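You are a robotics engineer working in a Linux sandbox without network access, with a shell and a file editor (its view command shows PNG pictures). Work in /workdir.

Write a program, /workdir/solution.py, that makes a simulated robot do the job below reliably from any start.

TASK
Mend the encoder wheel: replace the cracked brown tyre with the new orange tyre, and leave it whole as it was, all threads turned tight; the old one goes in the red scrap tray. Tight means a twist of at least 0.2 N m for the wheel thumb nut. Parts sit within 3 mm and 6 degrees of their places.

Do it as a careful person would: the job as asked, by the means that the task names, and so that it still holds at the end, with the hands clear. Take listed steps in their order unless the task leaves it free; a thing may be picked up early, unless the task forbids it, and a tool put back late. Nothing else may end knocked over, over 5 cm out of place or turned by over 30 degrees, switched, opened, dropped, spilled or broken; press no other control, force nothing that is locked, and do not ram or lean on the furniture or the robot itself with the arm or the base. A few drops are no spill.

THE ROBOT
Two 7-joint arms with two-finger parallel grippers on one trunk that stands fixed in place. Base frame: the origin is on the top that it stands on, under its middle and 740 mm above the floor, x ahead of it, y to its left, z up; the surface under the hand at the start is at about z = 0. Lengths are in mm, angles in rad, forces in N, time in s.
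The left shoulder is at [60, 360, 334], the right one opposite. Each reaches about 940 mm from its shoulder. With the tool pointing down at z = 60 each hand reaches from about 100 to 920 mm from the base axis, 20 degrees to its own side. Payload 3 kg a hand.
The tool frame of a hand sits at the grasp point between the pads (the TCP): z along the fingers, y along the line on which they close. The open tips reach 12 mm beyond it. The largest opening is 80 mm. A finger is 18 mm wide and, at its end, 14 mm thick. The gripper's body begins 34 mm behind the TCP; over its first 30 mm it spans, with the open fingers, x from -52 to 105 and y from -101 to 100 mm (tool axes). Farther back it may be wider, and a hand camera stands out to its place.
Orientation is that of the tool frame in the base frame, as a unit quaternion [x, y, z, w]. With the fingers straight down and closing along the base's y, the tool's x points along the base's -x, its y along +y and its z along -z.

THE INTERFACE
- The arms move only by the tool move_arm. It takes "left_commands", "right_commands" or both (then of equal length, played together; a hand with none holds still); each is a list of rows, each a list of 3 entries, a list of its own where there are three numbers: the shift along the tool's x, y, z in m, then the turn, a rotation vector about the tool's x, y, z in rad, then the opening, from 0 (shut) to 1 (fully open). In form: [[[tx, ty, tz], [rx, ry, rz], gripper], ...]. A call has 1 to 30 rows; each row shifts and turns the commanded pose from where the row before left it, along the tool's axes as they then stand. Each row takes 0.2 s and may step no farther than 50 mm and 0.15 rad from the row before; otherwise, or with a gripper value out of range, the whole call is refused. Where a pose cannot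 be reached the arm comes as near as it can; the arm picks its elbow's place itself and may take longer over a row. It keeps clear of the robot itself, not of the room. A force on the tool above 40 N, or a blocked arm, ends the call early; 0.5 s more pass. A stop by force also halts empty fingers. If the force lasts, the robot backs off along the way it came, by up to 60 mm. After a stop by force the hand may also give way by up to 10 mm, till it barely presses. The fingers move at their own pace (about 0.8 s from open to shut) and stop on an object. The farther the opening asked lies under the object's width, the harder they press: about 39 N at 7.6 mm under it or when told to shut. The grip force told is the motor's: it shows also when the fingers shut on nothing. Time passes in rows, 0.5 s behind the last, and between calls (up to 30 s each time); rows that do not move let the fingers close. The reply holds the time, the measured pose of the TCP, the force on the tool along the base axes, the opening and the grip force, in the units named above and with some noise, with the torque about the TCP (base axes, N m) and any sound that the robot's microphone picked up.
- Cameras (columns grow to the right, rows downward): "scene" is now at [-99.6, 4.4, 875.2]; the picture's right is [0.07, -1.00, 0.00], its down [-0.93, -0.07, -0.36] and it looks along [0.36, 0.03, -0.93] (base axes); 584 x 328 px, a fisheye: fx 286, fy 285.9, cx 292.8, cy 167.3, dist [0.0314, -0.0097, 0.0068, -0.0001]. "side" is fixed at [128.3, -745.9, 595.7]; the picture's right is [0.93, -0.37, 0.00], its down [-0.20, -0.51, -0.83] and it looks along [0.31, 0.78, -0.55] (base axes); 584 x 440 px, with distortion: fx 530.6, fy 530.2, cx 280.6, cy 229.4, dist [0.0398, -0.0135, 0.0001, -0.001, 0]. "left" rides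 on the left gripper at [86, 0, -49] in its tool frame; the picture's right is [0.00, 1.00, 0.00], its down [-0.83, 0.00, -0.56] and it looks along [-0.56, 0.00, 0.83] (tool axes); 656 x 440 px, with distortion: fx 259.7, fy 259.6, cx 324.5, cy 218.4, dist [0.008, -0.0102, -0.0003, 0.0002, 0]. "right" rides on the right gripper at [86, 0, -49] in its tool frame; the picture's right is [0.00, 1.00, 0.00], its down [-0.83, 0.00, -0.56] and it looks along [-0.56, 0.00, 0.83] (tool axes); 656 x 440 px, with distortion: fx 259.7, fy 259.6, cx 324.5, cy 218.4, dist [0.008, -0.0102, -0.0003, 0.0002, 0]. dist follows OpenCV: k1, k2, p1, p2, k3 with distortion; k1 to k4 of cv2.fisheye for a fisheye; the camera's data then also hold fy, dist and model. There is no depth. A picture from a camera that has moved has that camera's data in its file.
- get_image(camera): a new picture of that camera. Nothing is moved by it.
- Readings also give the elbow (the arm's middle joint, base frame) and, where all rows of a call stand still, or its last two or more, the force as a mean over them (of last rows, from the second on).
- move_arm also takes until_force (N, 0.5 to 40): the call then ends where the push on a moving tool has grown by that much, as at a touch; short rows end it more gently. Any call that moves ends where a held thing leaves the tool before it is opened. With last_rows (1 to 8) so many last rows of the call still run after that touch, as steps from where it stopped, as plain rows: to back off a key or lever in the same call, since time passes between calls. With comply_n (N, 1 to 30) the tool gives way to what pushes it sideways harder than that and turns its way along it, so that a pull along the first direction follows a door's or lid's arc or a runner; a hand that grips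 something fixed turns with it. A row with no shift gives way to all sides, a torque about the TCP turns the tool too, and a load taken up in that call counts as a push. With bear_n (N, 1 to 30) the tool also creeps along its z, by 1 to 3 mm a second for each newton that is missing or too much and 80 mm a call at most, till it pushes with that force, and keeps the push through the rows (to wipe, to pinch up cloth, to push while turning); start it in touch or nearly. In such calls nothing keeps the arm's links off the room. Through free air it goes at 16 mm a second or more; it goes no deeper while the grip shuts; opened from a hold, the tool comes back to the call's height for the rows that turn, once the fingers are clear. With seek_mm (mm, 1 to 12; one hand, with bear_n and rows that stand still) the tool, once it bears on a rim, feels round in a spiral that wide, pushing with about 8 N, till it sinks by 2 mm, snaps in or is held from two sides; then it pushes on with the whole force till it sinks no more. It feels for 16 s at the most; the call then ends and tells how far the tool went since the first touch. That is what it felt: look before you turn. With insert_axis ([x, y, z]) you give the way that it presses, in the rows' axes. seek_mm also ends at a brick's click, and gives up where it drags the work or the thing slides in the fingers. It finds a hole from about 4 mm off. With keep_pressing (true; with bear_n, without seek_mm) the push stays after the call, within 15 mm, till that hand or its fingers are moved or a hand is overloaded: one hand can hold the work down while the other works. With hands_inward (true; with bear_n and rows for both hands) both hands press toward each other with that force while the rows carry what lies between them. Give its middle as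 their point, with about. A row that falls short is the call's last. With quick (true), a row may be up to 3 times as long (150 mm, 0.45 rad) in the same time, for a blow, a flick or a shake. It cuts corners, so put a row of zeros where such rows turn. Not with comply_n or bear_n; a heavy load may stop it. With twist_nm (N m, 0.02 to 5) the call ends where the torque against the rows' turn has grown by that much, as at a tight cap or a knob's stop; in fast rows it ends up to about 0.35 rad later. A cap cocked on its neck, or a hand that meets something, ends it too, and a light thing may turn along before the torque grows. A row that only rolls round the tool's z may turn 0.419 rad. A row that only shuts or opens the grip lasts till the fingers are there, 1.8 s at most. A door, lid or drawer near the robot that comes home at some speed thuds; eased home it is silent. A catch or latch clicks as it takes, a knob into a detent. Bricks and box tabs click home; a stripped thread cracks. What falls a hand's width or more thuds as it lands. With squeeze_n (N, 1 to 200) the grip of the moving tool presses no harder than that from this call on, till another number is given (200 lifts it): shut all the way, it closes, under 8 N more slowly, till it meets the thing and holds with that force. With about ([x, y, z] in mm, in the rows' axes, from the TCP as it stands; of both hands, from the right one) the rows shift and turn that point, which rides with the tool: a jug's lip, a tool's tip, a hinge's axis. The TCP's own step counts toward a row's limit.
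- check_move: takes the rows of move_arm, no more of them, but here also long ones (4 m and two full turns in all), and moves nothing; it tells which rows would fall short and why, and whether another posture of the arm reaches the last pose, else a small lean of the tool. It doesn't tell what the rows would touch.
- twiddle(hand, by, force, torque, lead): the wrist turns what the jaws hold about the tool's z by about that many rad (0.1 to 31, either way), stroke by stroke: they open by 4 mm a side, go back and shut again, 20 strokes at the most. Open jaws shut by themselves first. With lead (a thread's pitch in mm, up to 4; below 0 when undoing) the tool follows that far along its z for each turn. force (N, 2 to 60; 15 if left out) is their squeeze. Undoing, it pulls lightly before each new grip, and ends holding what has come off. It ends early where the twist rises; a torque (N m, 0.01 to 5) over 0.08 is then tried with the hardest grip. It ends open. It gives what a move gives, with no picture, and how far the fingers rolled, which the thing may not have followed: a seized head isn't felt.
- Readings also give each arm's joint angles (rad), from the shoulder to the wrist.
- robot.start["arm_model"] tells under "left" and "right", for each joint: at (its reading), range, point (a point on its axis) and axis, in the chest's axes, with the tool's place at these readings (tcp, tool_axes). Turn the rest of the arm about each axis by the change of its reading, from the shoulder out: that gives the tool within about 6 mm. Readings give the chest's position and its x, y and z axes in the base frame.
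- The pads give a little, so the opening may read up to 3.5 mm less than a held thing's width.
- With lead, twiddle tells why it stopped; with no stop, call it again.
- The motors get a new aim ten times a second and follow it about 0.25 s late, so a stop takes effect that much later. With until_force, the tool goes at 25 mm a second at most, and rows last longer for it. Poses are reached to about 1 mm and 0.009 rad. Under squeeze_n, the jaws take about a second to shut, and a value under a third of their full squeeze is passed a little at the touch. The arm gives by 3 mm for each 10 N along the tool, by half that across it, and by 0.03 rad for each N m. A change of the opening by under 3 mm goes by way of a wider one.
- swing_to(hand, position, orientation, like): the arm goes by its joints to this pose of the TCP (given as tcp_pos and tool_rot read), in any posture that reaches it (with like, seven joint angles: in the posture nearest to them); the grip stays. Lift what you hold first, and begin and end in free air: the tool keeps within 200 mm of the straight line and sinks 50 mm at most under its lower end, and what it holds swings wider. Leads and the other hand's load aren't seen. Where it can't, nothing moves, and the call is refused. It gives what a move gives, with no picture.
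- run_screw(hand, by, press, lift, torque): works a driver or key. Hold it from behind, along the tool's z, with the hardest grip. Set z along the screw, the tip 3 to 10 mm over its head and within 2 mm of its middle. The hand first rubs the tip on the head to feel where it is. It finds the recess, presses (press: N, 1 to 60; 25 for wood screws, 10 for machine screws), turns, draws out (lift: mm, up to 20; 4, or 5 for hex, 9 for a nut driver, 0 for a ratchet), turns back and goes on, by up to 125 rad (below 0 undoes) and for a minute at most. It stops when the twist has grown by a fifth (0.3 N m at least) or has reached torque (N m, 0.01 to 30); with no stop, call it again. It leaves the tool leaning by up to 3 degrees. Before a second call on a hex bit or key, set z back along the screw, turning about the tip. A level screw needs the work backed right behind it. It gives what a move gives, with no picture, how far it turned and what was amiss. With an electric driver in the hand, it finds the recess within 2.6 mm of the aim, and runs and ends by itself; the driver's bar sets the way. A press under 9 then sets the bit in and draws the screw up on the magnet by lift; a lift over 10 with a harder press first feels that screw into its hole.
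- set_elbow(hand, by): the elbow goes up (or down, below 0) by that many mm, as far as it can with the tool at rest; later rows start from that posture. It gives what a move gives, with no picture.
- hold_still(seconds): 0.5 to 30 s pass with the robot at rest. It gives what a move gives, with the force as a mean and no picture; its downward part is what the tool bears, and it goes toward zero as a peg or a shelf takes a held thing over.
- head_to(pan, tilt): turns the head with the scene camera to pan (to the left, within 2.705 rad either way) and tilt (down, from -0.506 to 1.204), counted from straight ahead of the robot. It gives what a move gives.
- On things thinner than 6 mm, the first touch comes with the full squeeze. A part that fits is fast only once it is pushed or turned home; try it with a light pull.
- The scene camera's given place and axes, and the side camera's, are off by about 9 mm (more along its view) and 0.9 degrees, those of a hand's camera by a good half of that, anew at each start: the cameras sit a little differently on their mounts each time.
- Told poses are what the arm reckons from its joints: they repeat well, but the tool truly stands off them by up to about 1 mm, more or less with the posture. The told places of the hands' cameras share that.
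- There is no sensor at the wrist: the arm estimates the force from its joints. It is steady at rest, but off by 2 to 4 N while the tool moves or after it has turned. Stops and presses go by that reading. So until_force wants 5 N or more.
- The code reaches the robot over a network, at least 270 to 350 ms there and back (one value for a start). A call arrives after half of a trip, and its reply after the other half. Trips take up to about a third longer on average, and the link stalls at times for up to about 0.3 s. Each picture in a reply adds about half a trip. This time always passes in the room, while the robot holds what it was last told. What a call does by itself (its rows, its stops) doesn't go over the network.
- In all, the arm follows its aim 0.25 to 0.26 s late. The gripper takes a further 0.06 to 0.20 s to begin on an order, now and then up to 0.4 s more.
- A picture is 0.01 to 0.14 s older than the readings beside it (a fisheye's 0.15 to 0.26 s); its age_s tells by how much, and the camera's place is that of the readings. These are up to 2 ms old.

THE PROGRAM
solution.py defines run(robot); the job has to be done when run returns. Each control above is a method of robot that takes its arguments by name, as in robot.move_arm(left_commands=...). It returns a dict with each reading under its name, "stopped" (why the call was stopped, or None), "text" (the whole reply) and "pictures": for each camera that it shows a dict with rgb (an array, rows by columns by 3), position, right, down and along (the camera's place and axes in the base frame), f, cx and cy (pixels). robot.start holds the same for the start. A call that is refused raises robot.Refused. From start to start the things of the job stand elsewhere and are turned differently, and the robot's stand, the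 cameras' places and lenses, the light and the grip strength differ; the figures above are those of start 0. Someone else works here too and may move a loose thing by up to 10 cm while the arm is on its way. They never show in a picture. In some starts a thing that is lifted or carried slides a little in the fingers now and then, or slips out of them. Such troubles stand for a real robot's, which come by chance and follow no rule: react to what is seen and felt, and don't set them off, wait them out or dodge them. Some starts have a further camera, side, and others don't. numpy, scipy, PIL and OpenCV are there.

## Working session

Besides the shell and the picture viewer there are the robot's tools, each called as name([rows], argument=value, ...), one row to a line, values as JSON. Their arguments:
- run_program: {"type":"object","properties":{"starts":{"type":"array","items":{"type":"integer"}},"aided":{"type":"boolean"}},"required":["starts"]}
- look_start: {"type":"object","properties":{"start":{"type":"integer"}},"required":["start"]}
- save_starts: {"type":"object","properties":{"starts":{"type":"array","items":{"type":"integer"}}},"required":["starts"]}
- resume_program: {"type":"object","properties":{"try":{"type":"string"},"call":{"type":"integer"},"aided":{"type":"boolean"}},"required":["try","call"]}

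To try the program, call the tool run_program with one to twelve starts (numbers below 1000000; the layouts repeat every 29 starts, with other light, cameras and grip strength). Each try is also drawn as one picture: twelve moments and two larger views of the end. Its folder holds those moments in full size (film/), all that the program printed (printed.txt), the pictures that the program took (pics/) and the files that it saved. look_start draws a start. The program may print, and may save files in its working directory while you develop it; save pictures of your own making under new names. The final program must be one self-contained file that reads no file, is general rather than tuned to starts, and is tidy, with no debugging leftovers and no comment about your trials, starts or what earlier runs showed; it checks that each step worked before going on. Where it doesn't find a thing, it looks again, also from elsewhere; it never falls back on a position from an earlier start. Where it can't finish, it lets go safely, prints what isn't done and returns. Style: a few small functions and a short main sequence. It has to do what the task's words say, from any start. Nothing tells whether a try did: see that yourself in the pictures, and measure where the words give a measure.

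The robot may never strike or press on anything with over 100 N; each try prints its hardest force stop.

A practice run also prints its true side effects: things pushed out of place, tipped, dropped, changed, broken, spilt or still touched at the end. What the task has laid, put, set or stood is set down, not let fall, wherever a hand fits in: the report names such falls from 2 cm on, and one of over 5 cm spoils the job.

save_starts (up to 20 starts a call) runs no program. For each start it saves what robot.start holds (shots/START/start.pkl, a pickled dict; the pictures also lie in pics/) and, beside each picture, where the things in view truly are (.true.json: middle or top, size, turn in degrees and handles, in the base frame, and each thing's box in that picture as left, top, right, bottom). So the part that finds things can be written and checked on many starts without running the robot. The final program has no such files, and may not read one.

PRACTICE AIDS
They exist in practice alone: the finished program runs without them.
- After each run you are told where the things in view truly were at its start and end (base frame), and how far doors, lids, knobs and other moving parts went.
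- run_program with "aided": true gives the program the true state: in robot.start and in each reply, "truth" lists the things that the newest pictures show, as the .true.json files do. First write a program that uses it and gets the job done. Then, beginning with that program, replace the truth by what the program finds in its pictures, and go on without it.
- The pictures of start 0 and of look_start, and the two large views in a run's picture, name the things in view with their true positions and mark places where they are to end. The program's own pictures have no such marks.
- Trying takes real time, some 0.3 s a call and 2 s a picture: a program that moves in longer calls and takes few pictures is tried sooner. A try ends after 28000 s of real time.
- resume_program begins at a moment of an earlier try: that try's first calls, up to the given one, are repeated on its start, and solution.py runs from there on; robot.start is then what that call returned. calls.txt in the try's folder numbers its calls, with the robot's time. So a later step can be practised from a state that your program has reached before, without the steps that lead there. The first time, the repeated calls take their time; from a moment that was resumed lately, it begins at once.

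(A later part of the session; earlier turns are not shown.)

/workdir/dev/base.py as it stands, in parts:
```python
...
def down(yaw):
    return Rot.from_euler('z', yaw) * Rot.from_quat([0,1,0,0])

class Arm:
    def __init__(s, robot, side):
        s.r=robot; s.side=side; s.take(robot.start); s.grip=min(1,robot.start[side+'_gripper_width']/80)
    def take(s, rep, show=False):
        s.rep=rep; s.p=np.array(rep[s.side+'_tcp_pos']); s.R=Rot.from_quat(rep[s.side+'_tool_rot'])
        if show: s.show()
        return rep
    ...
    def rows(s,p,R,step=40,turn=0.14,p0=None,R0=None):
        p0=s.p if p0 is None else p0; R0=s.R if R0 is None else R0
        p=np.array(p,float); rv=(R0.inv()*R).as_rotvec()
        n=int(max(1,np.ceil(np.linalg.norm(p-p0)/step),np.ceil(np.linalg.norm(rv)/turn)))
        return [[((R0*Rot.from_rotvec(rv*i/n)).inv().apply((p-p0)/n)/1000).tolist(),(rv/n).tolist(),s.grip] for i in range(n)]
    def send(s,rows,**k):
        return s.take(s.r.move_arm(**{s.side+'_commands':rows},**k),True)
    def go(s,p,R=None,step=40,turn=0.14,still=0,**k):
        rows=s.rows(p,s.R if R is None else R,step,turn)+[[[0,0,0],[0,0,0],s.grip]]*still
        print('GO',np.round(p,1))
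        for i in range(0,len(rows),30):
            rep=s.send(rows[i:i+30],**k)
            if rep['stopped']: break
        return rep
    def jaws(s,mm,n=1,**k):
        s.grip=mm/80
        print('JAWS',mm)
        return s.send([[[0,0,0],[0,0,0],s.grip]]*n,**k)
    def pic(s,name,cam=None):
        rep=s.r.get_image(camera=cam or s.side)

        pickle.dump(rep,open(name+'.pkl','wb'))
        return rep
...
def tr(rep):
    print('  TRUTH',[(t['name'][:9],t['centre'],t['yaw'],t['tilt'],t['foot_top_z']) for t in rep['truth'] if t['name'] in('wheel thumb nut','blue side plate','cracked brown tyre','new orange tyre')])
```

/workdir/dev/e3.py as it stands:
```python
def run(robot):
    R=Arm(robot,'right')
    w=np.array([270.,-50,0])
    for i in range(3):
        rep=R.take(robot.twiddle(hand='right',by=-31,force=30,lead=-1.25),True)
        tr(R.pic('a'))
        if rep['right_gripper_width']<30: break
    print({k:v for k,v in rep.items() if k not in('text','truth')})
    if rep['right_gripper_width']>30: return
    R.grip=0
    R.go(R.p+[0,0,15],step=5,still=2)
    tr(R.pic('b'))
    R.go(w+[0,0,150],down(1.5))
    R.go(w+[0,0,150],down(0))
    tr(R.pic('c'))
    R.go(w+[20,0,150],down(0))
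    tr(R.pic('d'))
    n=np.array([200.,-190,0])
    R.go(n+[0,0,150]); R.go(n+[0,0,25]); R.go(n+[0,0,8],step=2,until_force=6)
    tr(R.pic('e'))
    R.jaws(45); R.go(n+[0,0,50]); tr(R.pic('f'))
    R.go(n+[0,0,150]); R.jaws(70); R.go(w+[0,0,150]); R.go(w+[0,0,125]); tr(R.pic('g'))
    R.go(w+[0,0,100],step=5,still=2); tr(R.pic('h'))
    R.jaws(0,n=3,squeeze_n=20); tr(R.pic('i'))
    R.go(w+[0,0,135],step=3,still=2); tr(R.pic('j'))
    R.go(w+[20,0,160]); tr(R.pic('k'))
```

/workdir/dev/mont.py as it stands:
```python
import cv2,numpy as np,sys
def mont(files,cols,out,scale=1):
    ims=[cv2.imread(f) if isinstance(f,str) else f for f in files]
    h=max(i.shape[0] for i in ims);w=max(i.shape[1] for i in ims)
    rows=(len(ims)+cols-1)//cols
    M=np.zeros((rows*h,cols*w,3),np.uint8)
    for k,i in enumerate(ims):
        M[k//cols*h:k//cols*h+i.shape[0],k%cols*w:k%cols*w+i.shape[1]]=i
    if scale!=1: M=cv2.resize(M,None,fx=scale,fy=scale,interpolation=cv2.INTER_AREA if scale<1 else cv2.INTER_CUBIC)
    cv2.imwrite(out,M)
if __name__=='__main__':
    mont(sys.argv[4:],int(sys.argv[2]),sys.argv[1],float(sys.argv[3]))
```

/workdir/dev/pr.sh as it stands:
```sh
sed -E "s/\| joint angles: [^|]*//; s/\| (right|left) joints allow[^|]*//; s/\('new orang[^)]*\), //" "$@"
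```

```bash
cd /workdir; dev/pr.sh runs/008_start0/printed.txt | grep -v TRUTH| sed -E 's/contact_force/F/; s/tool_rot/q/; s/\| torque[^|]*//; s/gripper_width/w/; s/grip_force/g/; s/clock: //; s/tcp_pos: //' | cut -c1-300 | head -95; python3 dev/mont.py dev/a.png 3 1 $(ls runs/008_start0/pics/*_right.png | tail -n 12 | sed -n '2p;4p;6,12p')
```

```text
GO [270.  90. 160.]
244.7 | [268.9, 90.5, 160.0] | q: [-0.001, 1.0, 0.002, -0.001] | F: [-1.7, -0.4, -0.6] | w: 29.4 | g: 18.1 
GO [270.  90.  40.]
246.3 | [270.1, 88.9, 40.1] | q: [-0.001, 1.0, 0.0, -0.001] | F: [-1.1, -1.3, -0.4] | w: 29.4 | g: 18.2 
247.4 | [270.0, 89.1, 40.2] | q: [-0.001, 1.0, 0.0, -0.002] | F: [-1.1, -0.9, -0.5] | w: 29.4 | g: 17.7 
248.5 | [270.0, 89.1, 40.2] | q: [-0.001, 1.0, 0.0, -0.002] | F: [-1.2, -0.8, -0.7] | w: 29.4 | g: 18.8 
249.6 | [269.0, 89.2, 40.2] | q: [-0.001, 1.0, 0.0, -0.002] | F: [-1.1, -1.1, -0.4] | w: 29.4 | g: 18.4 
250.7 | [269.0, 89.2, 40.2] | q: [-0.001, 1.0, 0.0, -0.002] | F: [-1.2, -0.9, -0.4] | w: 29.4 | g: 18.2 
251.8 | [269.0, 89.2, 40.2] | q: [-0.001, 1.0, 0.0, -0.002] | F: [-1.2, -0.9, -0.4] | w: 29.4 | g: 18.5 
252.9 | [269.0, 89.2, 40.2] | q: [-0.001, 1.0, 0.0, -0.002] | F: [-1.1, -1.1, -0.3] | w: 29.4 | g: 18.5 
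254.0 | [267.9, 89.1, 39.9] | q: [-0.001, 1.0, 0.0, -0.002] | F: [-1.2, -0.6, -0.4] | w: 29.4 | g: 18.4 
255.1 | [267.9, 89.1, 39.9] | q: [-0.001, 1.0, 0.0, -0.002] | F: [-1.0, -0.6, -0.3] | w: 29.4 | g: 19.4 
256.2 | [267.9, 89.1, 39.9] | q: [-0.001, 1.0, 0.0, -0.002] | F: [-1.0, -0.8, -0.3] | w: 29.4 | g: 18.8 
257.3 | [267.9, 89.1, 39.9] | q: [-0.001, 1.0, 0.0, -0.002] | F: [-1.2, -0.7, -0.4] | w: 29.4 | g: 18.4 
258.4 | [268.2, 89.1, 39.2] | q: [-0.001, 1.0, 0.0, -0.002] | F: [-1.2, -0.8, 0.3] | w: 29.4 | g: 18.7 
259.5 | [268.0, 89.0, 39.2] | q: [-0.001, 1.0, 0.0, -0.002] | F: [-1.1, -0.4, 0.2] | w: 29.4 | g: 19.0 
260.6 | [268.0, 89.0, 39.2] | q: [-0.001, 1.0, 0.0, -0.002] | F: [-0.9, -0.6, -0.1] | w: 29.4 | g: 17.9 
261.7 | [268.0, 89.1, 38.1] | q: [-0.001, 1.0, 0.0, -0.002] | F: [-0.8, -0.5, -0.2] | w: 29.4 | g: 18.5 
262.8 | [268.0, 89.1, 38.2] | q: [-0.001, 1.0, 0.0, -0.002] | F: [-0.7, -0.5, -0.2] | w: 29.4 | g: 18.5 
263.9 | [268.0, 89.1, 38.1] | q: [-0.001, 1.0, 0.0, -0.002] | F: [-0.7, -0.6, -0.2] | w: 29.4 | g: 18.6 
GO [270.  90.  10.]
267.5 | [268.9, 90.3, 16.2] | q: [-0.001, 1.0, -0.001, 0.003] | F: [0.0, -0.5, 0.0] | w: 29.4 | g: 18.3 | stopped in row 14 (right hand): the force on the tool changed by as much as was asked; the commanded pose now lies on the row's line, as far along as the tool got []
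269.0 | [268.9, 90.4, 16.2] | q: [-0.001, 1.0, -0.001, 0.003] | F: [0.2, -0.3, -0.6] | mean force: [0.12, -0.39, -0.45] | w: 29.4 | g: 18.5 
JAWS 60
271.0 | [268.9, 90.4, 16.2] | q: [-0.001, 1.0, -0.001, 0.003] | F: [0.1, -0.2, -0.5] | mean force: [0.15, -0.15, -0.51] | w: 60.2 | g: 0.1 
272.1 | [269.0, 90.4, 46.8] | q: [-0.001, 1.0, 0.0, 0.003] | F: [0.0, -0.5, -0.8] | w: 60.2 | g: 0.1 
GO [270.  90. 150.]
274.3 | [269.5, 89.9, 149.4] | q: [0.003, 1.0, -0.003, -0.001] | F: [-0.1, -1.2, -0.8] | w: 60.2 | g: 0.1 
JAWS 80
275.8 | [269.5, 90.1, 149.4] | q: [0.003, 1.0, -0.003, -0.001] | F: [0.1, -1.1, -0.5] | mean force: [-0.1, -1.11, -0.51] | w: 80.1 | g: 0.1 
GO [270. -50. 150.]
277.7 | [270.6, -50.0, 149.2] | q: [-0.001, 1.0, 0.003, -0.002] | F: [0.4, 0.0, -0.4] | w: 80.1 | g: 0.0 
GO [270. -50. 120.]
278.8 | [269.6, -49.4, 120.4] | q: [-0.001, 1.0, -0.002, 0.003] | F: [0.1, -0.4, 0.2] | w: 80.1 | g: 0.1 
GO [270. -50.  79.]
281.9 | [270.4, -49.9, 78.3] | q: [0.002, 1.0, 0.001, 0.0] | F: [-0.3, -0.3, -1.5] | mean force: [-0.34, -0.18, -1.62] | w: 80.1 | g: 0.1 
JAWS 0
284.9 | [270.3, -50.0, 78.3] | q: [0.002, 1.0, 0.001, 0.0] | F: [-0.6, -0.2, -1.1] | mean force: [-0.48, -0.25, -1.17] | w: 55.7 | g: 22.2 
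GO [270. -50.  83.]
287.6 | [270.3, -50.5, 83.8] | q: [-0.002, 1.0, 0.001, 0.0] | F: [-0.1, -0.8, -1.4] | mean force: [-0.04, -0.76, -1.4] | w: 55.7 | g: 21.5 
GO [270. -50.  87.]
289.5 | [270.4, -50.0, 86.6] | q: [0.003, 1.0, 0.001, 0.0] | F: [-0.1, -0.6, -0.6] | mean force: [-0.15, -0.8, -1.01] | w: 55.7 | g: 21.7 
GO [270. -50.  91.]
291.6 | [269.5, -49.9, 91.3] | q: [-0.002, 1.0, 0.001, 0.0] | F: [-0.1, -1.1, -1.0] | mean force: [0.0, -1.14, -0.84] | w: 55.7 | g: 21.3 
GO [270. -50.  95.]
293.5 | [269.6, -50.2, 94.8] | q: [-0.002, 1.0, -0.003, 0.001] | F: [-1.0, -1.3, -0.7] | mean force: [-0.95, -1.34, -0.71] | w: 55.7 | g: 22.4 
GO [270. -50. 100.]
295.6 | [270.8, -48.9, 100.1] | q: [0.003, 1.0, 0.001, 0.0] | F: [-1.4, -0.4, -0.7] | mean force: [-1.54, -0.54, -0.63] | w: 55.7 | g: 21.6 
GO [270. -50. 135.]
298.3 | [270.1, -50.0, 135.4] | q: [-0.001, 1.0, -0.001, -0.002] | F: [-0.6, -0.9, -1.1] | mean force: [-0.71, -1.02, -1.05] | w: 55.7 | g: 21.9 
GO [295. -50. 150.]
300.0 | [295.0, -50.6, 150.5] | q: [0.0, 1.0, -0.001, 0.001] | F: [0.2, 0.3, -0.6] | w: 55.7 | g: 21.5 
GO [ 320. -285.  150.]
303.3 | [319.6, -285.2, 148.4] | q: [-0.003, 1.0, 0.002, 0.002] | F: [-0.1, -0.4, -1.9] | w: 54.9 | g: 21.9 
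GO [ 320. -285.   50.]
304.8 | [319.6, -284.4, 50.8] | q: [0.002, 1.0, 0.002, -0.002] | F: [-1.1, -1.1, 0.5] | w: 54.9 | g: 22.3 
GO [ 320. -285.   10.]
309.0 | [320.0, -285.7, 16.5] | q: [0.003, 1.0, -0.003, -0.003] | F: [1.4, 0.9, -0.6] | w: 54.9 | g: 22.5 | stopped in row 14 (right hand): the force on the tool changed by as much as was asked; the commanded pose now lies on the row's line, as far along as the tool got []
JAWS 70
310.2 | [320.0, -285.7, 16.5] | q: [0.003, 1.0, -0.003, -0.003] | F: [1.1, 0.8, -1.1] | mean force: [1.32, 0.84, -1.13] | w: 70.0 | g: 0.1 
GO [ 320. -285.   80.]
311.8 | [318.8, -284.8, 79.9] | q: [-0.002, 1.0, -0.002, 0.002] | F: [0.6, 0.5, -1.3] | w: 70.0 | g: 0.1 
JAWS 80
313.6 | [318.9, -284.9, 79.9] | q: [-0.002, 1.0, -0.002, 0.002] | F: [0.6, 0.3, -1.1] | mean force: [0.66, 0.37, -1.14] | w: 80.1 | g: 0.1 
GO [ 320. -285.  150.]
314.9 | [320.6, -285.6, 150.2] | q: [-0.001, 1.0, 0.003, 0.004] | F: [1.5, 0.6, -1.7] | w: 80.1 | g: 0.0 
GO [270. -50. 150.]
317.2 | [269.2, -49.3, 149.8] | q: [0.002, 1.0, -0.002, 0.0] | F: [0.8, 1.6, -1.6] | w: 80.1 | g: 0.1 
GO [270. -50. 120.]
318.3 | [270.1, -50.2, 119.6] | q: [0.0, 1.0, 0.001, -0.003] | F: [0.6, 1.7, -1.2] | w: 80.1 | g: 0.1 
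GO [270. -50.  85.]
320.0 | [270.3, -50.0, 84.7] | q: [0.0, 1.0, 0.001, -0.002] | F: [2.8, 1.1, -0.3] | w: 80.1 | g: 0.1 
GO [270. -50. 150.]
321.8 | [269.7, -50.3, 150.6] | q: [0.0, 1.0, -0.002, -0.001] | F: [0.0, -0.2, -0.8] | w: 80.1 | g: 0.0 
GO [249. 197. 150.]
324.1 | [247.3, 197.3, 149.6] | q: [0.001, 1.0, -0.004, 0.003] | F: [1.6, 0.6, -1.1] | w: 80.1 | g: 0.1 
GO [249. 197.  50.]
325.6 | [250.0, 197.6, 50.9] | q: [-0.004, 1.0, 0.005, -0.002] | F: [1.3, 1.2, -0.4] | w: 80.1 | g: 0.0 
[249. 197.   0.]
GO [249. 197.  50.]
327.2 | [249.0, 196.9, 48.9] | q: [0.001, 1.0, 0.001, 0.002] | F: [1.1, 0.4, -0.4] | w: 80.1 | g: 0.1 
GO [249. 197.  14.]
329.5 | [248.8, 196.8, 13.6] | q: [0.002, 1.0, 0.0, -0.002] | F: [2.0, 0.1, -1.7] | w: 80.1 | g: 0.2 
JAWS 0
332.2 | [248.9, 196.8, 13.8] | q: [0.002, 1.0, 0.0, -0.002] | F: [2.3, -0.1, -1.6] | mean force: [2.21, -0.06, -1.67] | w: 55.2 | g: 22.4 
GO [249. 197. 150.]
334.5 | [248.6, 197.3, 150.2] | q: [-0.003, 1.0, -0.001, 0.002] | F: [1.7, 2.5, -1.5] | w: 55.2 | g: 22.7 
GO [270. -50. 150.]
337.0 | [268.4, -49.1, 150.7] | q: [0.001, 1.0, -0.002, 0.001] | F: [0.8, 1.5, -1.3] | w: 55.2 | g: 22.9 
GO [270. -50. 130.]
338.0 | [270.7, -49.9, 129.7] | q: [0.001, 1.0, 0.002, 0.001] | F: [0.2, 1.2, -1.5] | w: 55.2 | g: 21.9 
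GO [270. -50. 104.]
341.1 | [270.0, -50.0, 103.7] | q: [0.001, 1.0, 0.001, 0.0] | F: [0.7, 1.1, -1.2] | mean force: [0.69, 1.18, -1.47] | w: 55.2 | g: 22.5 
```

View /workdir/dev/a.png

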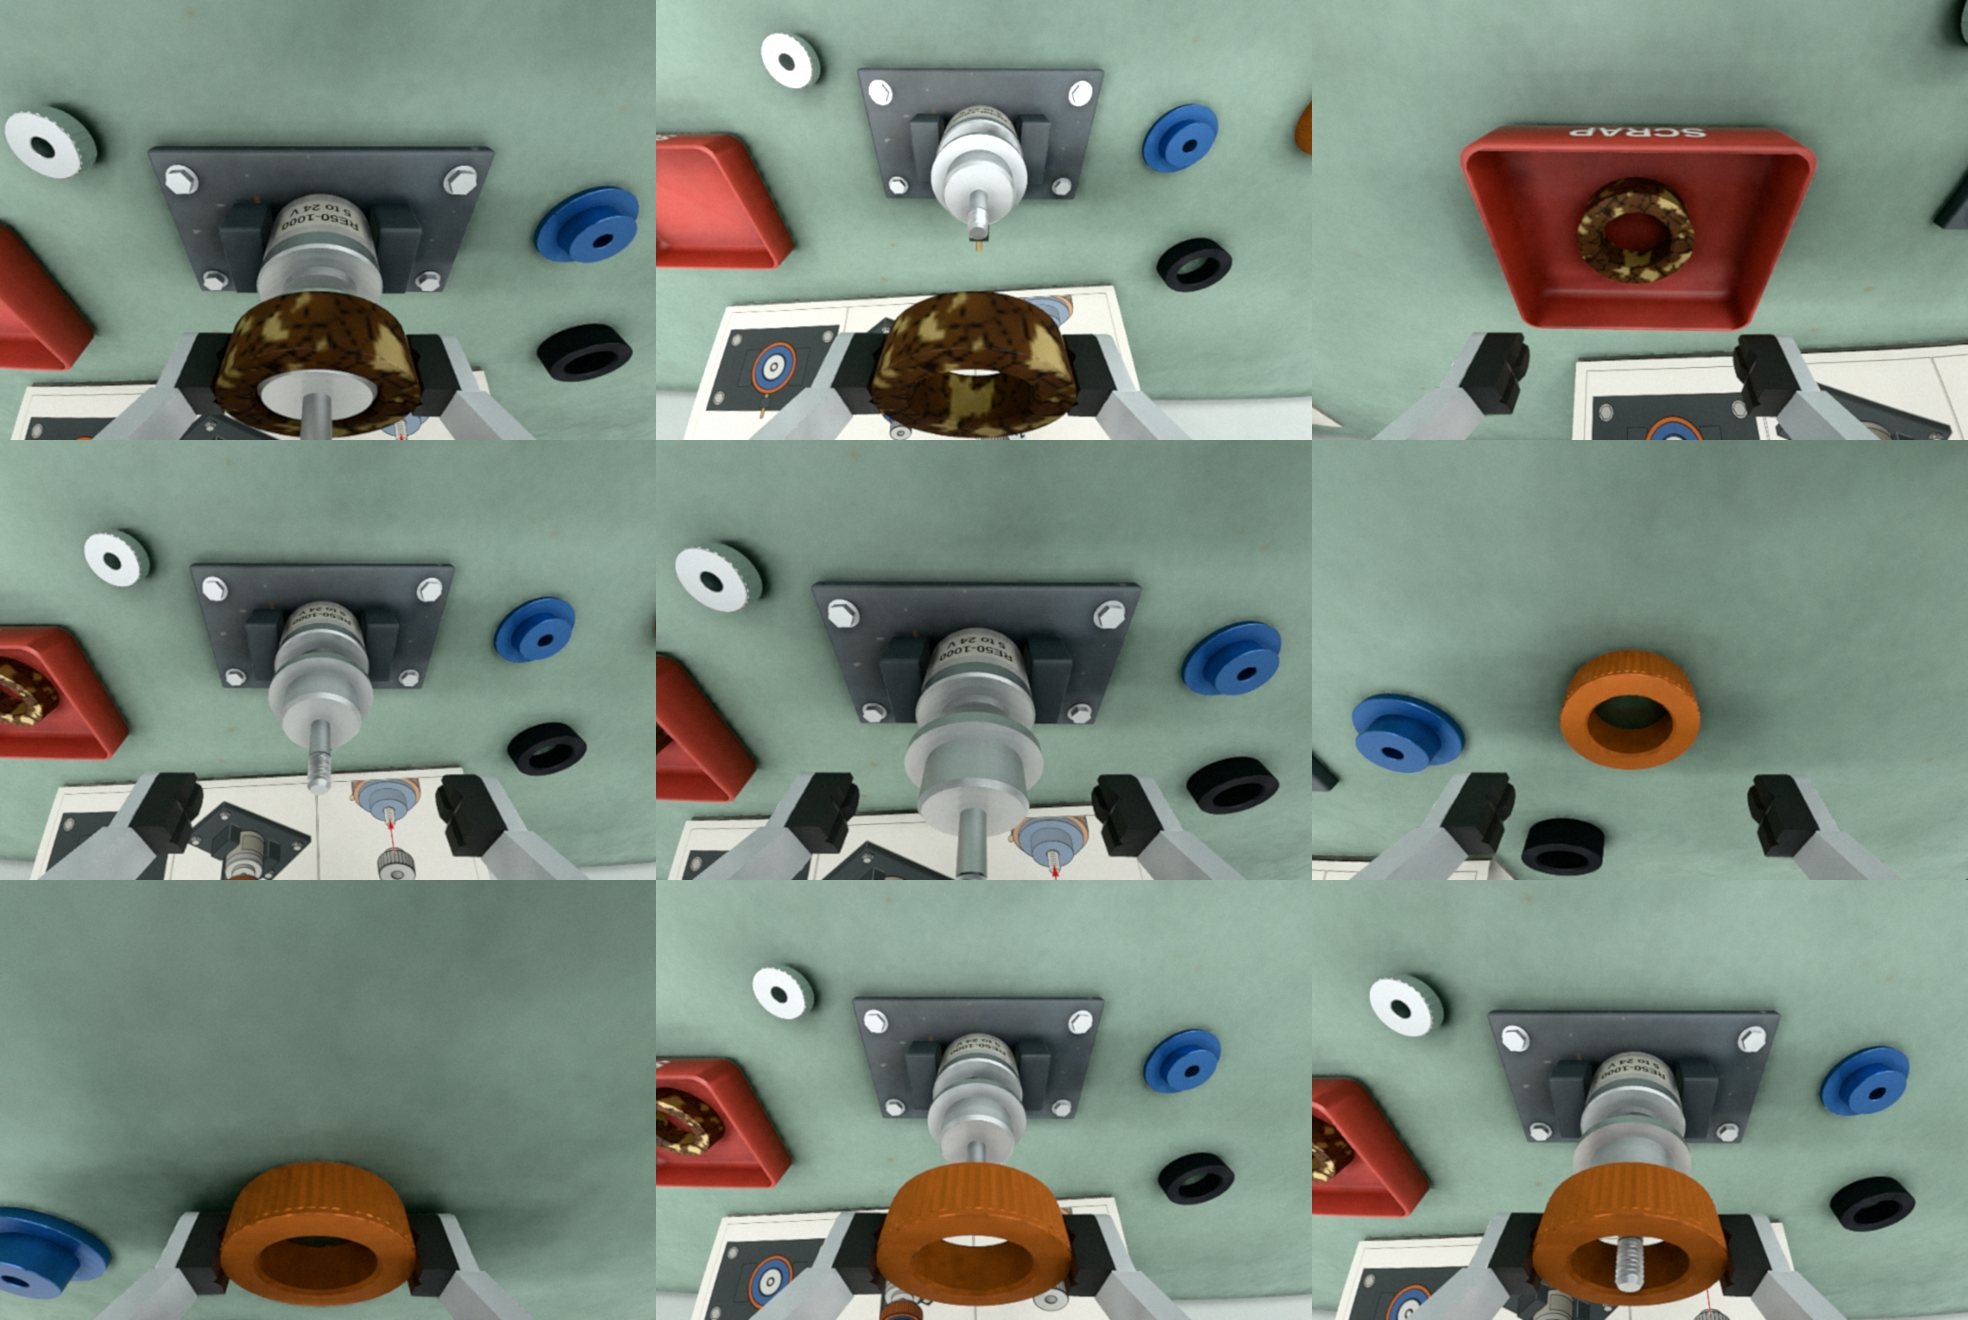

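```bash
cd /workdir; grep TRUTH runs/008_start0/printed.txt | sed -n 5,9p | cut -c150-; tail -n 2 runs/008_start0/calls.txt; python3 - <<'E'
s=open('dev/base.py').read()
s=s.replace("s.grip=min(1,robot.start[side+'_gripper_width']/80)","s.grip=min(1,robot.start[side+'_gripper_width']/80); s.sync()\n    def sync(s): s.cp=s.p; s.cR=s.R")
s=s.replace("p0=s.p if p0 is None else p0; R0=s.R if R0 is None else R0","p0=s.cp; R0=s.cR")
s=s.replace("""            if rep['stopped']: break
""","""            if rep['stopped']: break
        s.cp=np.array(p,float); s.cR=R
        if rep['stopped']: s.cp[2]=s.p[2]
""")
open('dev/base.py','w').write(s)
E
cat > dev/pr.sh <<'E'
sed -E "s/\| joint angles: [^|]*//; s/\| (right|left) joints allow[^|]*//; s/contact_force/F/; s/tool_rot/q/; s/gripper_width/w/; s/grip_force/g/; s/clock: //; s/tcp_pos: //; s/\.0([],])/\1/g; s/; the commanded pose now lies on the row's line, as far along as the tool got/;cpl/" "$@"
E
cat > dev/e5.py <<'E'
def run(robot):
    R=Arm(robot,'right'); R.grip=0
    w=np.array([270.,-50,0]); D=down(0)
    Z=lambda n:[[[0,0,0],[0,0,0],R.grip]]*n
    R.go(w+[-0.5,0,78],D,step=2,until_force=8); tr(R.pic('a'))
    R.send(Z(5),bear_n=10)
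    R.send(Z(5),bear_n=10,seek_mm=3); tr(R.pic('b')); R.sync()
    R.jaws(75); R.go(w+[0,0,150],D); tr(R.pic('c'))
    n=np.array([269.,91,0])
    R.go(n+[0,0,150],D); R.go(n+[0,0,17],D,step=20); R.jaws(0,n=2)
    R.go(n+[0,0,150],D); R.go(w+[0,0,150],D); R.go(w+[0,0,135],D,still=2); tr(R.pic('d'))
    R.go(w+[1.5,1,135],D)
    R.go(w+[1.5,1,95],D,step=2,until_force=8); tr(R.pic('e'))
    R.send(Z(5),bear_n=10,seek_mm=4); tr(R.pic('f')); R.sync()
    R.go([*R.p[:2],95],D,step=2,until_force=8); tr(R.pic('g'))
    R.jaws(60); R.go(w+[0,0,150],D); tr(R.pic('h'))
    R.go([350,-330,300],D)
    R=Arm(robot,'left')
    n=np.array([221.,-160,0])
    R.go([350,50,330],D); R.go(n+[0,0,200],D); R.jaws(50); R.go(n+[-20,-20,60],down(1.0)); tr(R.pic('i'))
    R.go(n+[0,0,50],down(1.0)); R.go(n+[0,0,14],down(1.0),step=8); R.jaws(0,n=2,squeeze_n=25); tr(R.pic('j'))
    R.go(n+[0,0,150],down(1.0)); R.go(w+[0,0,150],D); R.go(w+[0,0,132],D,still=2); tr(R.pic('k'))
    R.go(w+[0,0,112],D,step=1,until_force=6); tr(R.pic('l'))
E
sed -i 's/down(1.0)/down(1.15)/g' dev/e5.py
cat dev/base.py dev/e5.py > solution.py
```

```text
60.0, 8.0], 88.0, 0, [0.0, 15.0]), ('cracked b', [270.0, -50.0, 76.0], -90.0, 0, [68.0, 84.0])]
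60.0, 8.0], 88.0, 0, [0.0, 15.0]), ('cracked b', [270.0, -50.0, 133.0], -90.0, 0, [125.0, 141.0])]
60.0, 8.0], 88.0, 0, [0.0, 15.0]), ('cracked b', [294.0, -50.0, 148.0], -90.0, 0, [139.0, 156.0])]
60.0, 8.0], 88.0, 0, [0.0, 15.0]), ('cracked b', [316.0, -285.0, 48.0], -82.0, 0, [40.0, 56.0])]
60.0, 8.0], 88.0, 0, [0.0, 15.0]), ('cracked b', [316.0, -284.0, 12.0], -82.0, 0, [4.0, 20.0])]
112 341.1 s move_arm
113 341.5 s get_image
```

resume_program(try="008_start0", call=112, aided=true)

```text
start 0: the program ran to its end; ended at 422 s after 41 calls; force stops 2, the hardest at 40 N; side effects: et nut is still touched; picture: runs/009_start0/film.png
truly, at the start (base frame, mm): new orange tyre middle [249.0, 197.0, 8.0], turned 84.0 degrees; blue side plate middle [270.0, -50.0, 91.0], turned -90.0 degrees; wheel thumb nut middle [270.0, -50.0, 105.0], turned -90.0 degrees; cracked brown tyre middle [270.0, -50.0, 76.0], turned -90.0 degrees; scrap top [320.0, -285.0, 4.0], turned -90.0 degrees; leaflet middle [532.0, -114.0, 133.0], turned -84.0 degrees; red scrap tray middle [320.0, -285.0, 14.0], turned -90.0 degrees; smooth black tyre middle [385.0, 150.0, 8.0], turned -90.0 degrees; core tube middle [365.0, -565.0, 26.0], turned -90.0 degrees; core tube middle [361.0, -625.0, 26.0], turned -90.0 degrees; needle holder middle [295.0, -605.0, 14.0], turned -90.0 degrees
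truly, at the end (base frame, mm): new orange tyre middle [270.0, -50.0, 76.0], turned 85.0 degrees; blue side plate middle [269.0, 87.0, 7.0], turned -26.0 degrees; wheel thumb nut middle [271.0, -51.0, 117.0], turned 16.0 degrees; cracked brown tyre middle [320.0, -280.0, 12.0], turned -90.0 degrees; scrap top [320.0, -279.0, 4.0], turned -90.0 degrees; smooth black tyre middle [385.0, 150.0, 8.0], turned -90.0 degrees; red scrap tray middle [320.0, -279.0, 14.0], turned -90.0 degrees; leaflet middle [532.0, -114.0, 133.0], turned -84.0 degrees; plunger needle middle [295.0, -560.0, 29.0], turned -90.0 degrees; core tube middle [365.0, -565.0, 26.0], turned -90.0 degrees; plunger needle middle [295.0, -605.0, 29.0], turned -90.0 degrees; small blue seal middle [222.0, -545.0, 4.0], turned -90.0 degrees; needle holder middle [295.0, -605.0, 14.0], turned -90.0 degrees; core tube middle [361.0, -625.0, 26.0], turned -90.0 degrees; plunger needle middle [295.0, -650.0, 29.0], turned -90.0 degrees; small blue seal middle [226.0, -605.0, 4.0], turned -90.0 degrees
0 N []
  TRUTH [('new orang', [270.0, -50.0, 76.0], 85.0, 0, [68.0, 84.0]), ('blue side', [269.0, 87.0, 7.0], -26.0, 0, [0.0, 14.0]), ('wheel thu', [223.0, -161.0, 8.0], 87.0, 0, [0.0, 15.0]), ('cracked b', [320.0, -280.0, 12.0], -90.0, 0, [4.0, 20.0])]
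GO [ 221. -160.  150.]
clock: 413.3 | tcp_pos: [221.6, -159.9, 149.6] | tool_rot: [-0.544, 0.839, 0.001, 0.0] | contact_force: [-0.3, -1.0, -0.3] | torque: [0.4, -0.13, -0.34] | gripper_width: 26.0 | grip_force: 21.4 | joint angles: [2.248, 0.482, -0.979, 2.208, 0.606, 0.747, 2.004] | left joints allow a turn about the tool's z of: [6.109, -0.175] | stops so far: 2, the hardest at 40 N []
GO [270. -50. 150.]
clock: 416.0 | tcp_pos: [270.4, -51.2, 149.4] | tool_rot: [-0.001, 1.0, 0.001, 0.0] | contact_force: [-1.4, -0.7, -1.2] | torque: [0.06, -0.23, 0.16] | gripper_width: 25.8 | grip_force: 21.1 | joint angles: [2.126, 0.141, -1.002, 2.522, 0.225, 0.557, 0.939] | left joints allow a turn about the tool's z of: [4.712, -1.571] | stops so far: 2, the hardest at 40 N []
GO [270. -50. 132.]
clock: 417.4 | tcp_pos: [270.8, -50.6, 130.9] | tool_rot: [-0.003, 1.0, 0.002, 0.0] | contact_force: [-1.5, 0.3, -0.8] | mean force: [-1.28, 0.42, -0.73] | torque: [0.06, -0.22, 0.25] | gripper_width: 25.8 | grip_force: 21.3 | joint angles: [2.068, 0.211, -0.929, 2.519, 0.34, 0.524, 0.859] | left joints allow a turn about the tool's z of: [4.712, -1.571] | stops so far: 2, the hardest at 40 N []
  TRUTH [('new orang', [270.0, -50.0, 76.0], 85.0, 0, [68.0, 84.0]), ('blue side', [269.0, 87.0, 7.0], -26.0, 0, [0.0, 14.0]), ('wheel thu', [271.0, -51.0, 125.0], 16.0, 0, [118.0, 133.0]), ('cracked b', [320.0, -280.0, 12.0], -90.0, 0, [4.0, 20.0])]
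GO [270. -50. 112.]
clock: 421.3 | tcp_pos: [270.7, -51.0, 122.4] | tool_rot: [-0.003, 1.0, 0.001, 0.0] | contact_force: [0.4, -1.2, 0.1] | torque: [0.12, 0.26, 0.05] | gripper_width: 25.8 | grip_force: 20.6 | joint angles: [2.037, 0.241, -0.888, 2.515, 0.389, 0.508, 0.824] | left joints allow a turn about the tool's z of: [4.712, -1.571] | stops so far: 2, the hardest at 40 N | stopped in row 12 (left hand): the force on the tool changed by as much as was asked; the commanded pose now lies on the row's line, as far along as the tool got []
  TRUTH [('new orang', [270.0, -50.0, 76.0], 85.0, 0, [68.0, 84.0]), ('blue side', [269.0, 87.0, 7.0], -26.0, 0, [0.0, 14.0]), ('wheel thu', [271.0, -51.0, 117.0], 16.0, 0, [109.0, 124.0]), ('cracked b', [320.0, -280.0, 12.0], -90.0, 0, [4.0, 20.0])]
```

```bash
cd /workdir; dev/pr.sh runs/009_start0/printed.txt | sed -E "s/, \('cracked[^)]*\)//; s/\| torque[^|]*//; s/\| stops so far[^|]*//" | cut -c1-520 | head -62; cat runs/009_start0/calls.txt | sed -n 112,125p
```

```text
GO [269.5 -50.   78. ]
343.1 | [269.9, -50.1, 89.4] | q: [0, 1, 0.001, -0.002] | F: [-0.5, -0.9, 0] | w: 54.9 | g: 21.3 | stopped in row 9 (right hand): the force on the tool changed by as much as was asked;cpl []
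  TRUTH [('new orang', [270, -50, 76], 83, 1, [68, 85]), ('blue side', [269, 91, 7], -90, 0, [0, 14]), ('wheel thu', [221, -160, 8], 88, 0, [0, 15])]
345.6 | [270, -49.9, 88.9] | q: [0.001, 1, -0.001, -0.003] | F: [-2.3, -2.6, 7] | mean force: [-3.07, -3.22, 9.11] | w: 54.9 | g: 21.4 
362.8 | [269.1, -51, 85.2] | q: [-0.038, 0.999, 0.01, 0.007] | F: [12.2, 17.1, -6.2] | mean force: [1.02, 1.11, 6.54] | w: 54.6 | g: 21.7 | the right tool went since the first touch: [-1, -1.1, -3.7] []
  TRUTH [('new orang', [269, -51, 76], 85, 1, [68, 85]), ('blue side', [269, 91, 7], -90, 0, [0, 14]), ('wheel thu', [221, -160, 8], 88, 0, [0, 15])]
JAWS 75
365.2 | [269.4, -50.9, 85.4] | q: [-0.037, 0.999, 0.011, 0.008] | F: [-0.4, 0.2, -0.3] | mean force: [0.04, 0.67, -0.36] | w: 74.8 | g: 0.0 
GO [270. -50. 150.]
366.9 | [266.8, -54, 148.6] | q: [0, 1, -0.004, -0.003] | F: [0.1, 0.6, -0.4] | w: 74.8 | g: 0.1 
  TRUTH [('new orang', [270, -50, 76], 85, 0, [68, 84]), ('blue side', [269, 91, 7], -90, 0, [0, 14]), ('wheel thu', [221, -160, 8], 88, 0, [0, 15])]
GO [269.  91. 150.]
369.4 | [267.1, 86.7, 148] | q: [0, 1, -0.005, -0.003] | F: [0.4, 1.1, 0.5] | w: 74.8 | g: 0.1 
GO [269.  91.  17.]
371.7 | [265.4, 85.8, 14.6] | q: [0, 1, -0.003, -0.003] | F: [0.1, 0.3, 0.6] | w: 74.8 | g: 0.0 
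JAWS 0
374.2 | [265.3, 85.8, 14.7] | q: [0, 1, -0.003, -0.003] | F: [-0.3, 0.2, 0.6] | mean force: [-0.2, 0.42, 0.68] | w: 46.8 | g: 23.4 
GO [269.  91. 150.]
375.6 | [265.1, 85.6, 57.4] | q: [-0.001, 1, -0.001, -0.003] | F: [0.9, 0.2, -1.6] | w: 29.1 | g: 0.1 | stopped in row 3 (right hand): the held thing left the tool; the commanded pose is now the measured one []
GO [270. -50. 150.]
377.7 | [267.7, -55.5, 149.8] | q: [-0.001, 1, 0, -0.003] | F: [0.4, 1.4, -0.1] | w: 0.0 | g: 7.6 
GO [270. -50. 135.]
379.2 | [267, -54.9, 134.8] | q: [0, 1, -0.002, -0.003] | F: [0.7, 0.6, 0.5] | mean force: [0.84, 0.83, 0.34] | w: 0.0 | g: 7.7 
  TRUTH [('new orang', [270, -50, 76], 85, 0, [68, 84]), ('blue side', [269, 87, 7], -26, 0, [0, 14]), ('wheel thu', [221, -160, 8], 88, 0, [0, 15])]
GO [271.5 -49.  135. ]
380.9 | [268.5, -53.7, 134.7] | q: [0, 1, -0.002, -0.004] | F: [0.3, 0.6, 0.9] | w: 0.0 | g: 7.8 
GO [271.5 -49.   95. ]
383.3 | [269, -54.1, 122.5] | q: [0, 1, -0.002, -0.004] | F: [0.4, -0.9, 0.3] | w: 0.0 | g: 7.2 | stopped in row 8 (right hand): the force on the tool passed its limit at 40 N (the readings are from after the stop); the commanded pose is now the measured one []
  TRUTH [('new orang', [270, -50, 76], 85, 0, [68, 84]), ('blue side', [269, 87, 7], -26, 0, [0, 14]), ('wheel thu', [221, -160, 8], 88, 0, [0, 15])]
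387.5 | [267.9, -54.9, 122.9] | q: [-0.002, 1, -0.002, -0.002] | F: [-1, -0.3, -1.8] | mean force: [-2.7, -3.14, 7.77] | w: 0.0 | g: 7.6 | the right tool went since the first touch: [-1, -1, 0.9] | stopped in row 5 (right hand): the force on the tool passed its limit at 40 N (the readings are from after the stop); the commanded pose is now the measured one []
  TRUTH [('new orang', [270, -50, 76], 85, 0, [68, 84]), ('blue side', [269, 87, 7], -26, 0, [0, 14]), ('wheel thu', [221, -160, 8], 88, 0, [0, 15])]
GO [267.9 -54.9  95. ]
389.9 | [267.7, -55, 122.3] | q: [0, 1, -0.002, -0.003] | F: [0.4, -0.1, 0.2] | w: 0.0 | g: 7.6 | stopped in row 2 (right hand): the force on the tool changed by as much as was asked;cpl []
  TRUTH [('new orang', [270, -50, 76], 85, 0, [68, 84]), ('blue side', [269, 87, 7], -26, 0, [0, 14]), ('wheel thu', [221, -160, 8], 88, 0, [0, 15])]
JAWS 60
392.1 | [267.7, -55, 122.3] | q: [0, 1, -0.002, -0.003] | F: [1, 0.2, 0.5] | mean force: [0.65, -0.47, 0.84] | w: 59.9 | g: 0.1 
GO [270. -50. 150.]
393.2 | [270.2, -50.1, 150.1] | q: [0, 1, -0.002, -0.003] | F: [1.5, 1.6, 0.7] | w: 59.9 | g: 0.0 
  TRUTH [('new orang', [270, -50, 76], 85, 0, [68, 84]), ('blue side', [269, 87, 7], -26, 0, [0, 14]), ('wheel thu', [221, -160, 8], 88, 0, [0, 15])]
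GO [ 350 -330  300]
396.4 | [351, -330.1, 300.4] | q: [-0.001, 1, 0.001, -0.003] | F: [0.2, 0.6, -0.7] | w: 59.9 | g: 0.0 
GO [350  50 330]
398.6 | [349.9, 50.1, 330.1] | q: [0.001, 1, 0.001, 0] | F: [-0.7, 0.1, -0.6] | w: 80.1 | g: 0.0 
GO [ 221. -160.  200.]
400.9 | [220.9, -160.7, 199.9] | q: [0.001, 1, 0.003, 0] | F: [0.4, -0.4, 0.1] | w: 80.1 | g: 0.1 
JAWS 50
402.4 | [221.4, -160.2, 199.8] | q: [0.001, 1, 0.001, 0] | F: [-0.3, -0.8, 0.4] | mean force: [-0.18, -0.82, 0.5] | w: 50.1 | g: 0.0 
GO [ 201. -180.   60.]
405.1 | [202, -181.1, 59.5] | q: [-0.544, 0.839, 0.001, -0.001] | F: [-0.2, -1, 1.1] | w: 50.1 | g: 0.1 
  TRUTH [('new orang', [270, -50, 76], 85, 0, [68, 84]), ('blue side', [269, 87, 7], -26, 0, [0, 14]), ('wheel thu', [221, -160, 8], 88, 0, [0, 15])]
GO [ 221. -160.   50.]
406.8 | [221.3, -160.7, 49.4] | q: [-0.543, 0.84, 0, -0.002] | F: [0.7, -0.9, 1.9] | w: 50.1 | g: 0.1 
GO [ 221. -160.   14.]
408.7 | [222.5, -160.6, 13.2] | q: [-0.544, 0.839, 0.001, 0] | F: [-0.1, -0.8, -0.5] | w: 50.1 | g: 0.0 
JAWS 0
411.0 | [222.2, -160.7, 13.3] | q: [-0.544, 0.839, 0.001, 0] | F: [0, -0.3, -0.3] | mean force: [-0.11, -0.41, -0.47] | w: 26.0 | g: 22.1 
  TRUTH [('new orang', [270, -50, 76], 85, 0, [68, 84]), ('blue side', [269, 87, 7], -26, 0, [0, 14]), ('wheel thu', [223, -161, 8], 87, 0, [0, 15])]
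GO [ 221. -160.  150.]
413.3 | [221.6, -159.9, 149.6] | q: [-0.544, 0.839, 0.001, 0] | F: [-0.3, -1, -0.3] | w: 26.0 | g: 21.4 
GO [270. -50. 150.]
416.0 | [270.4, -51.2, 149.4] | q: [-0.001, 1, 0.001, 0] | F: [-1.4, -0.7, -1.2] | w: 25.8 | g: 21.1 
GO [270. -50. 132.]
112 340.5 s move_arm
113 343.1 s move_arm
114 343.6 s get_image
115 345.6 s move_arm
116 362.8 s move_arm
117 363.2 s get_image
118 365.2 s move_arm
119 366.9 s move_arm
120 367.4 s get_image
121 369.4 s move_arm
122 371.7 s move_arm
123 374.2 s move_arm
124 375.6 s move_arm
125 377.7 s move_arm
```

```bash
cd /workdir; cat > dev/geo.py <<'E'
import glob,json,sys,pickle
import numpy as np, cv2
from scipy.spatial.transform import Rotation as Rot
from scipy.optimize import least_squares
from scipy import ndimage as ndi
def load(f):
    p=json.load(open(f[:-4]+'.json')); p['rgb']=cv2.imread(f)[...,::-1].copy(); p['name']=f; return p
def proj(p,X,m=np.zeros(6)):
    R=np.array([p['right'],p['down'],p['along']]).T
    c=np.array(p['position'])+R@m[:3]; R=R@Rot.from_rotvec(m[3:6]).as_matrix()
    q=(X-c)@R; x=q[:,0]/q[:,2]; y=q[:,1]/q[:,2]; k1,k2,p1,p2,k3=p['dist']; r=x*x+y*y
    s=1+k1*r+k2*r*r
    f=1+(m[6] if len(m)>6 else 0)
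    return np.c_[f*p['f']*(x*s+2*p1*x*y+p2*(r+2*x*x))+p['cx'],f*p['fy']*(y*s+p1*(r+2*y*y)+2*p2*x*y)+p['cy']]
if __name__=='__main__':
    fs=[f for r in ('004','008') for f in sorted(glob.glob(f'runs/{r}*/pics/*_right.png')) if '/000_' not in f]
    P=[load(f) for f in fs]
    W=np.array([270,-50,0.])
    def bolts(a,b,z): return W+np.array([[sx*a,sy*b,z] for sx in(-1,1) for sy in(-1,1)])
    x=np.r_[np.zeros(6),38,63,10]
    for tol in (16,6,3):
        obs=[]
        for i,p in enumerate(P):
            g=p['rgb'].min(2).astype(float)
            uv=proj(p,bolts(*x[6:9]),x[:6])
            for j,(u,v) in enumerate(uv):
                if not(30<u<626 and 30<v<410): continue
                u0,v0=int(u)-28,int(v)-28; w=g[v0:v0+57,u0:u0+57]
                lo=np.percentile(w,20); hi=np.percentile(w[14:43,14:43],97)
                lab,n=ndi.label(ndi.binary_fill_holes(w>lo+0.35*(hi-lo)))
                for k in range(1,n+1):
                    yy,xx=np.nonzero(lab==k)
                    if 100<len(yy)<1200 and min(yy.min(),xx.min())>0 and max(yy.max(),xx.max())<56:
                        M=cv2.moments(cv2.convexHull(np.c_[xx,yy].astype(np.int32)))
                        c=np.array([M['m10']/M['m00']+u0,M['m01']/M['m00']+v0])
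                        if np.hypot(*(c-[u,v]))<tol: obs.append((i,j,c))
        def res(x): return np.concatenate([proj(P[i],bolts(*x[6:9])[j:j+1],x[:6])[0]-c for i,j,c in obs]+[[(x[8]-10)*1]])
        r=least_squares(res,x,loss='soft_l1',f_scale=0.5); x=r.x
        print(len(P),len(obs),x.round(4),np.std(r.fun))
    np.save('dev/m0.npy',x)
    for i,p in enumerate(P):
        o=[(j,c) for k,j,c in obs if k==i]
        if len(o)<4: continue
        r=least_squares(lambda d:np.concatenate([proj(p,bolts(*x[6:9])[j:j+1]+d,x[:6])[0]-c for j,c in o]),np.zeros(3))
        print(p['name'],np.round(p['position']),r.x.round(2),np.std(r.fun).round(2))
E
python3 dev/geo.py
```

```text
23 47 [ 2.16580e+00 -4.08660e+00  1.25555e+01  4.20000e-03 -3.10000e-03
 -6.90000e-03  3.19260e+01  6.16954e+01  9.99500e+00] 0.5599222717649133
23 53 [ 2.16700e+00 -4.35240e+00  1.19060e+01  2.30000e-03 -3.10000e-03
 -6.60000e-03  3.20412e+01  6.18786e+01  9.99480e+00] 0.5458339540266697
23 53 [ 2.16960e+00 -4.35290e+00  1.19074e+01  2.30000e-03 -3.10000e-03
 -6.60000e-03  3.20404e+01  6.18778e+01  9.99460e+00] 0.5454455843605477
runs/004_start0/pics/008_right.png [185. -50. 248.] [ 0.07 -0.01 -0.26] 0.16
runs/004_start0/pics/011_right.png [184. -50. 189.] [-0.28 -0.12  0.04] 0.12
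runs/004_start0/pics/012_right.png [184. -50. 189.] [-0.23 -0.2   0.12] 0.16
runs/008_start0/pics/088_right.png [184. -50. 168.] [ 0.01 -0.17  0.11] 0.16
runs/008_start0/pics/100_right.png [185. -50. 184.] [ 0.03 -0.02  0.04] 0.15
runs/008_start0/pics/102_right.png [209. -50. 199.] [ 0.13  0.22 -0.23] 0.16
runs/008_start0/pics/115_right.png [185. -50. 168.] [ 0.03  0.18 -0.1 ] 0.19
runs/008_start0/pics/130_right.png [185. -50. 178.] [ 0.11 -0.08  0.12] 0.12
runs/008_start0/pics/133_right.png [185. -50. 152.] [0.04 0.02 0.27] 0.19
```

```bash
cd /workdir; cat > dev/ov.py <<'E'
import sys; sys.path.insert(0,'dev')
from geo import *
from mont import mont
m=np.load('dev/m0.npy')[:6]
def circ(c,r,z,n=60):
    a=np.linspace(0,2*np.pi,n,endpoint=False); return np.c_[c[0]+r*np.cos(a),c[1]+r*np.sin(a),np.full(n,z)]
def ov(f,c,rims,ctr,half=75,S=4):
    p=load(f); u,v=proj(p,np.array([[*c,ctr]]),m)[0].astype(int); v=min(v,440-half); u0,v0=u-half,v-half
    im=cv2.resize(p['rgb'][v0:v0+2*half,u0:u0+2*half,::-1],None,fx=S,fy=S,interpolation=cv2.INTER_CUBIC)
    for r,z in rims:
        for q in proj(p,circ(c,r,z),m):
            cv2.circle(im,tuple(((q-[u0,v0]+.5)*S-.5).round().astype(int)),1,(0,0,255),-1)
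    return im
W=(270,-50)
g=lambda r:sorted(glob.glob(f'runs/{r}*/pics/*_right.png'))
nut=[(13.3,113),(4,113),(13.3,101)];pl=[(24,84),(24,88),(15,98)];ty=[(28,68),(28,84),(17,84)];hub=[(16,83.5),(24,68),(24,64),(4,110)]
ims=[ov('runs/004_start0/pics/011_right.png',W,nut+pl+ty[:2],92),ov(g('007')[-4],W,pl+hub[-1:],92,90,10/3),ov(g('007')[-1],W,ty+hub[-1:],84,60,5),ov(g('008')[-5],W,hub,76,90,10/3),ov(g('008')[-4],(249,197),[(28,0),(28,16),(17,16),(17,0)],8),ov(g('007')[-9],(269.5,-50.3),[(13.3,150.5),(4,150.5),(13.3,138.5),(8,135.5)],143,60,5)]
mont(ims,3,'dev/a.png')
E
python3 dev/ov.py
```

```text
(no output)
```

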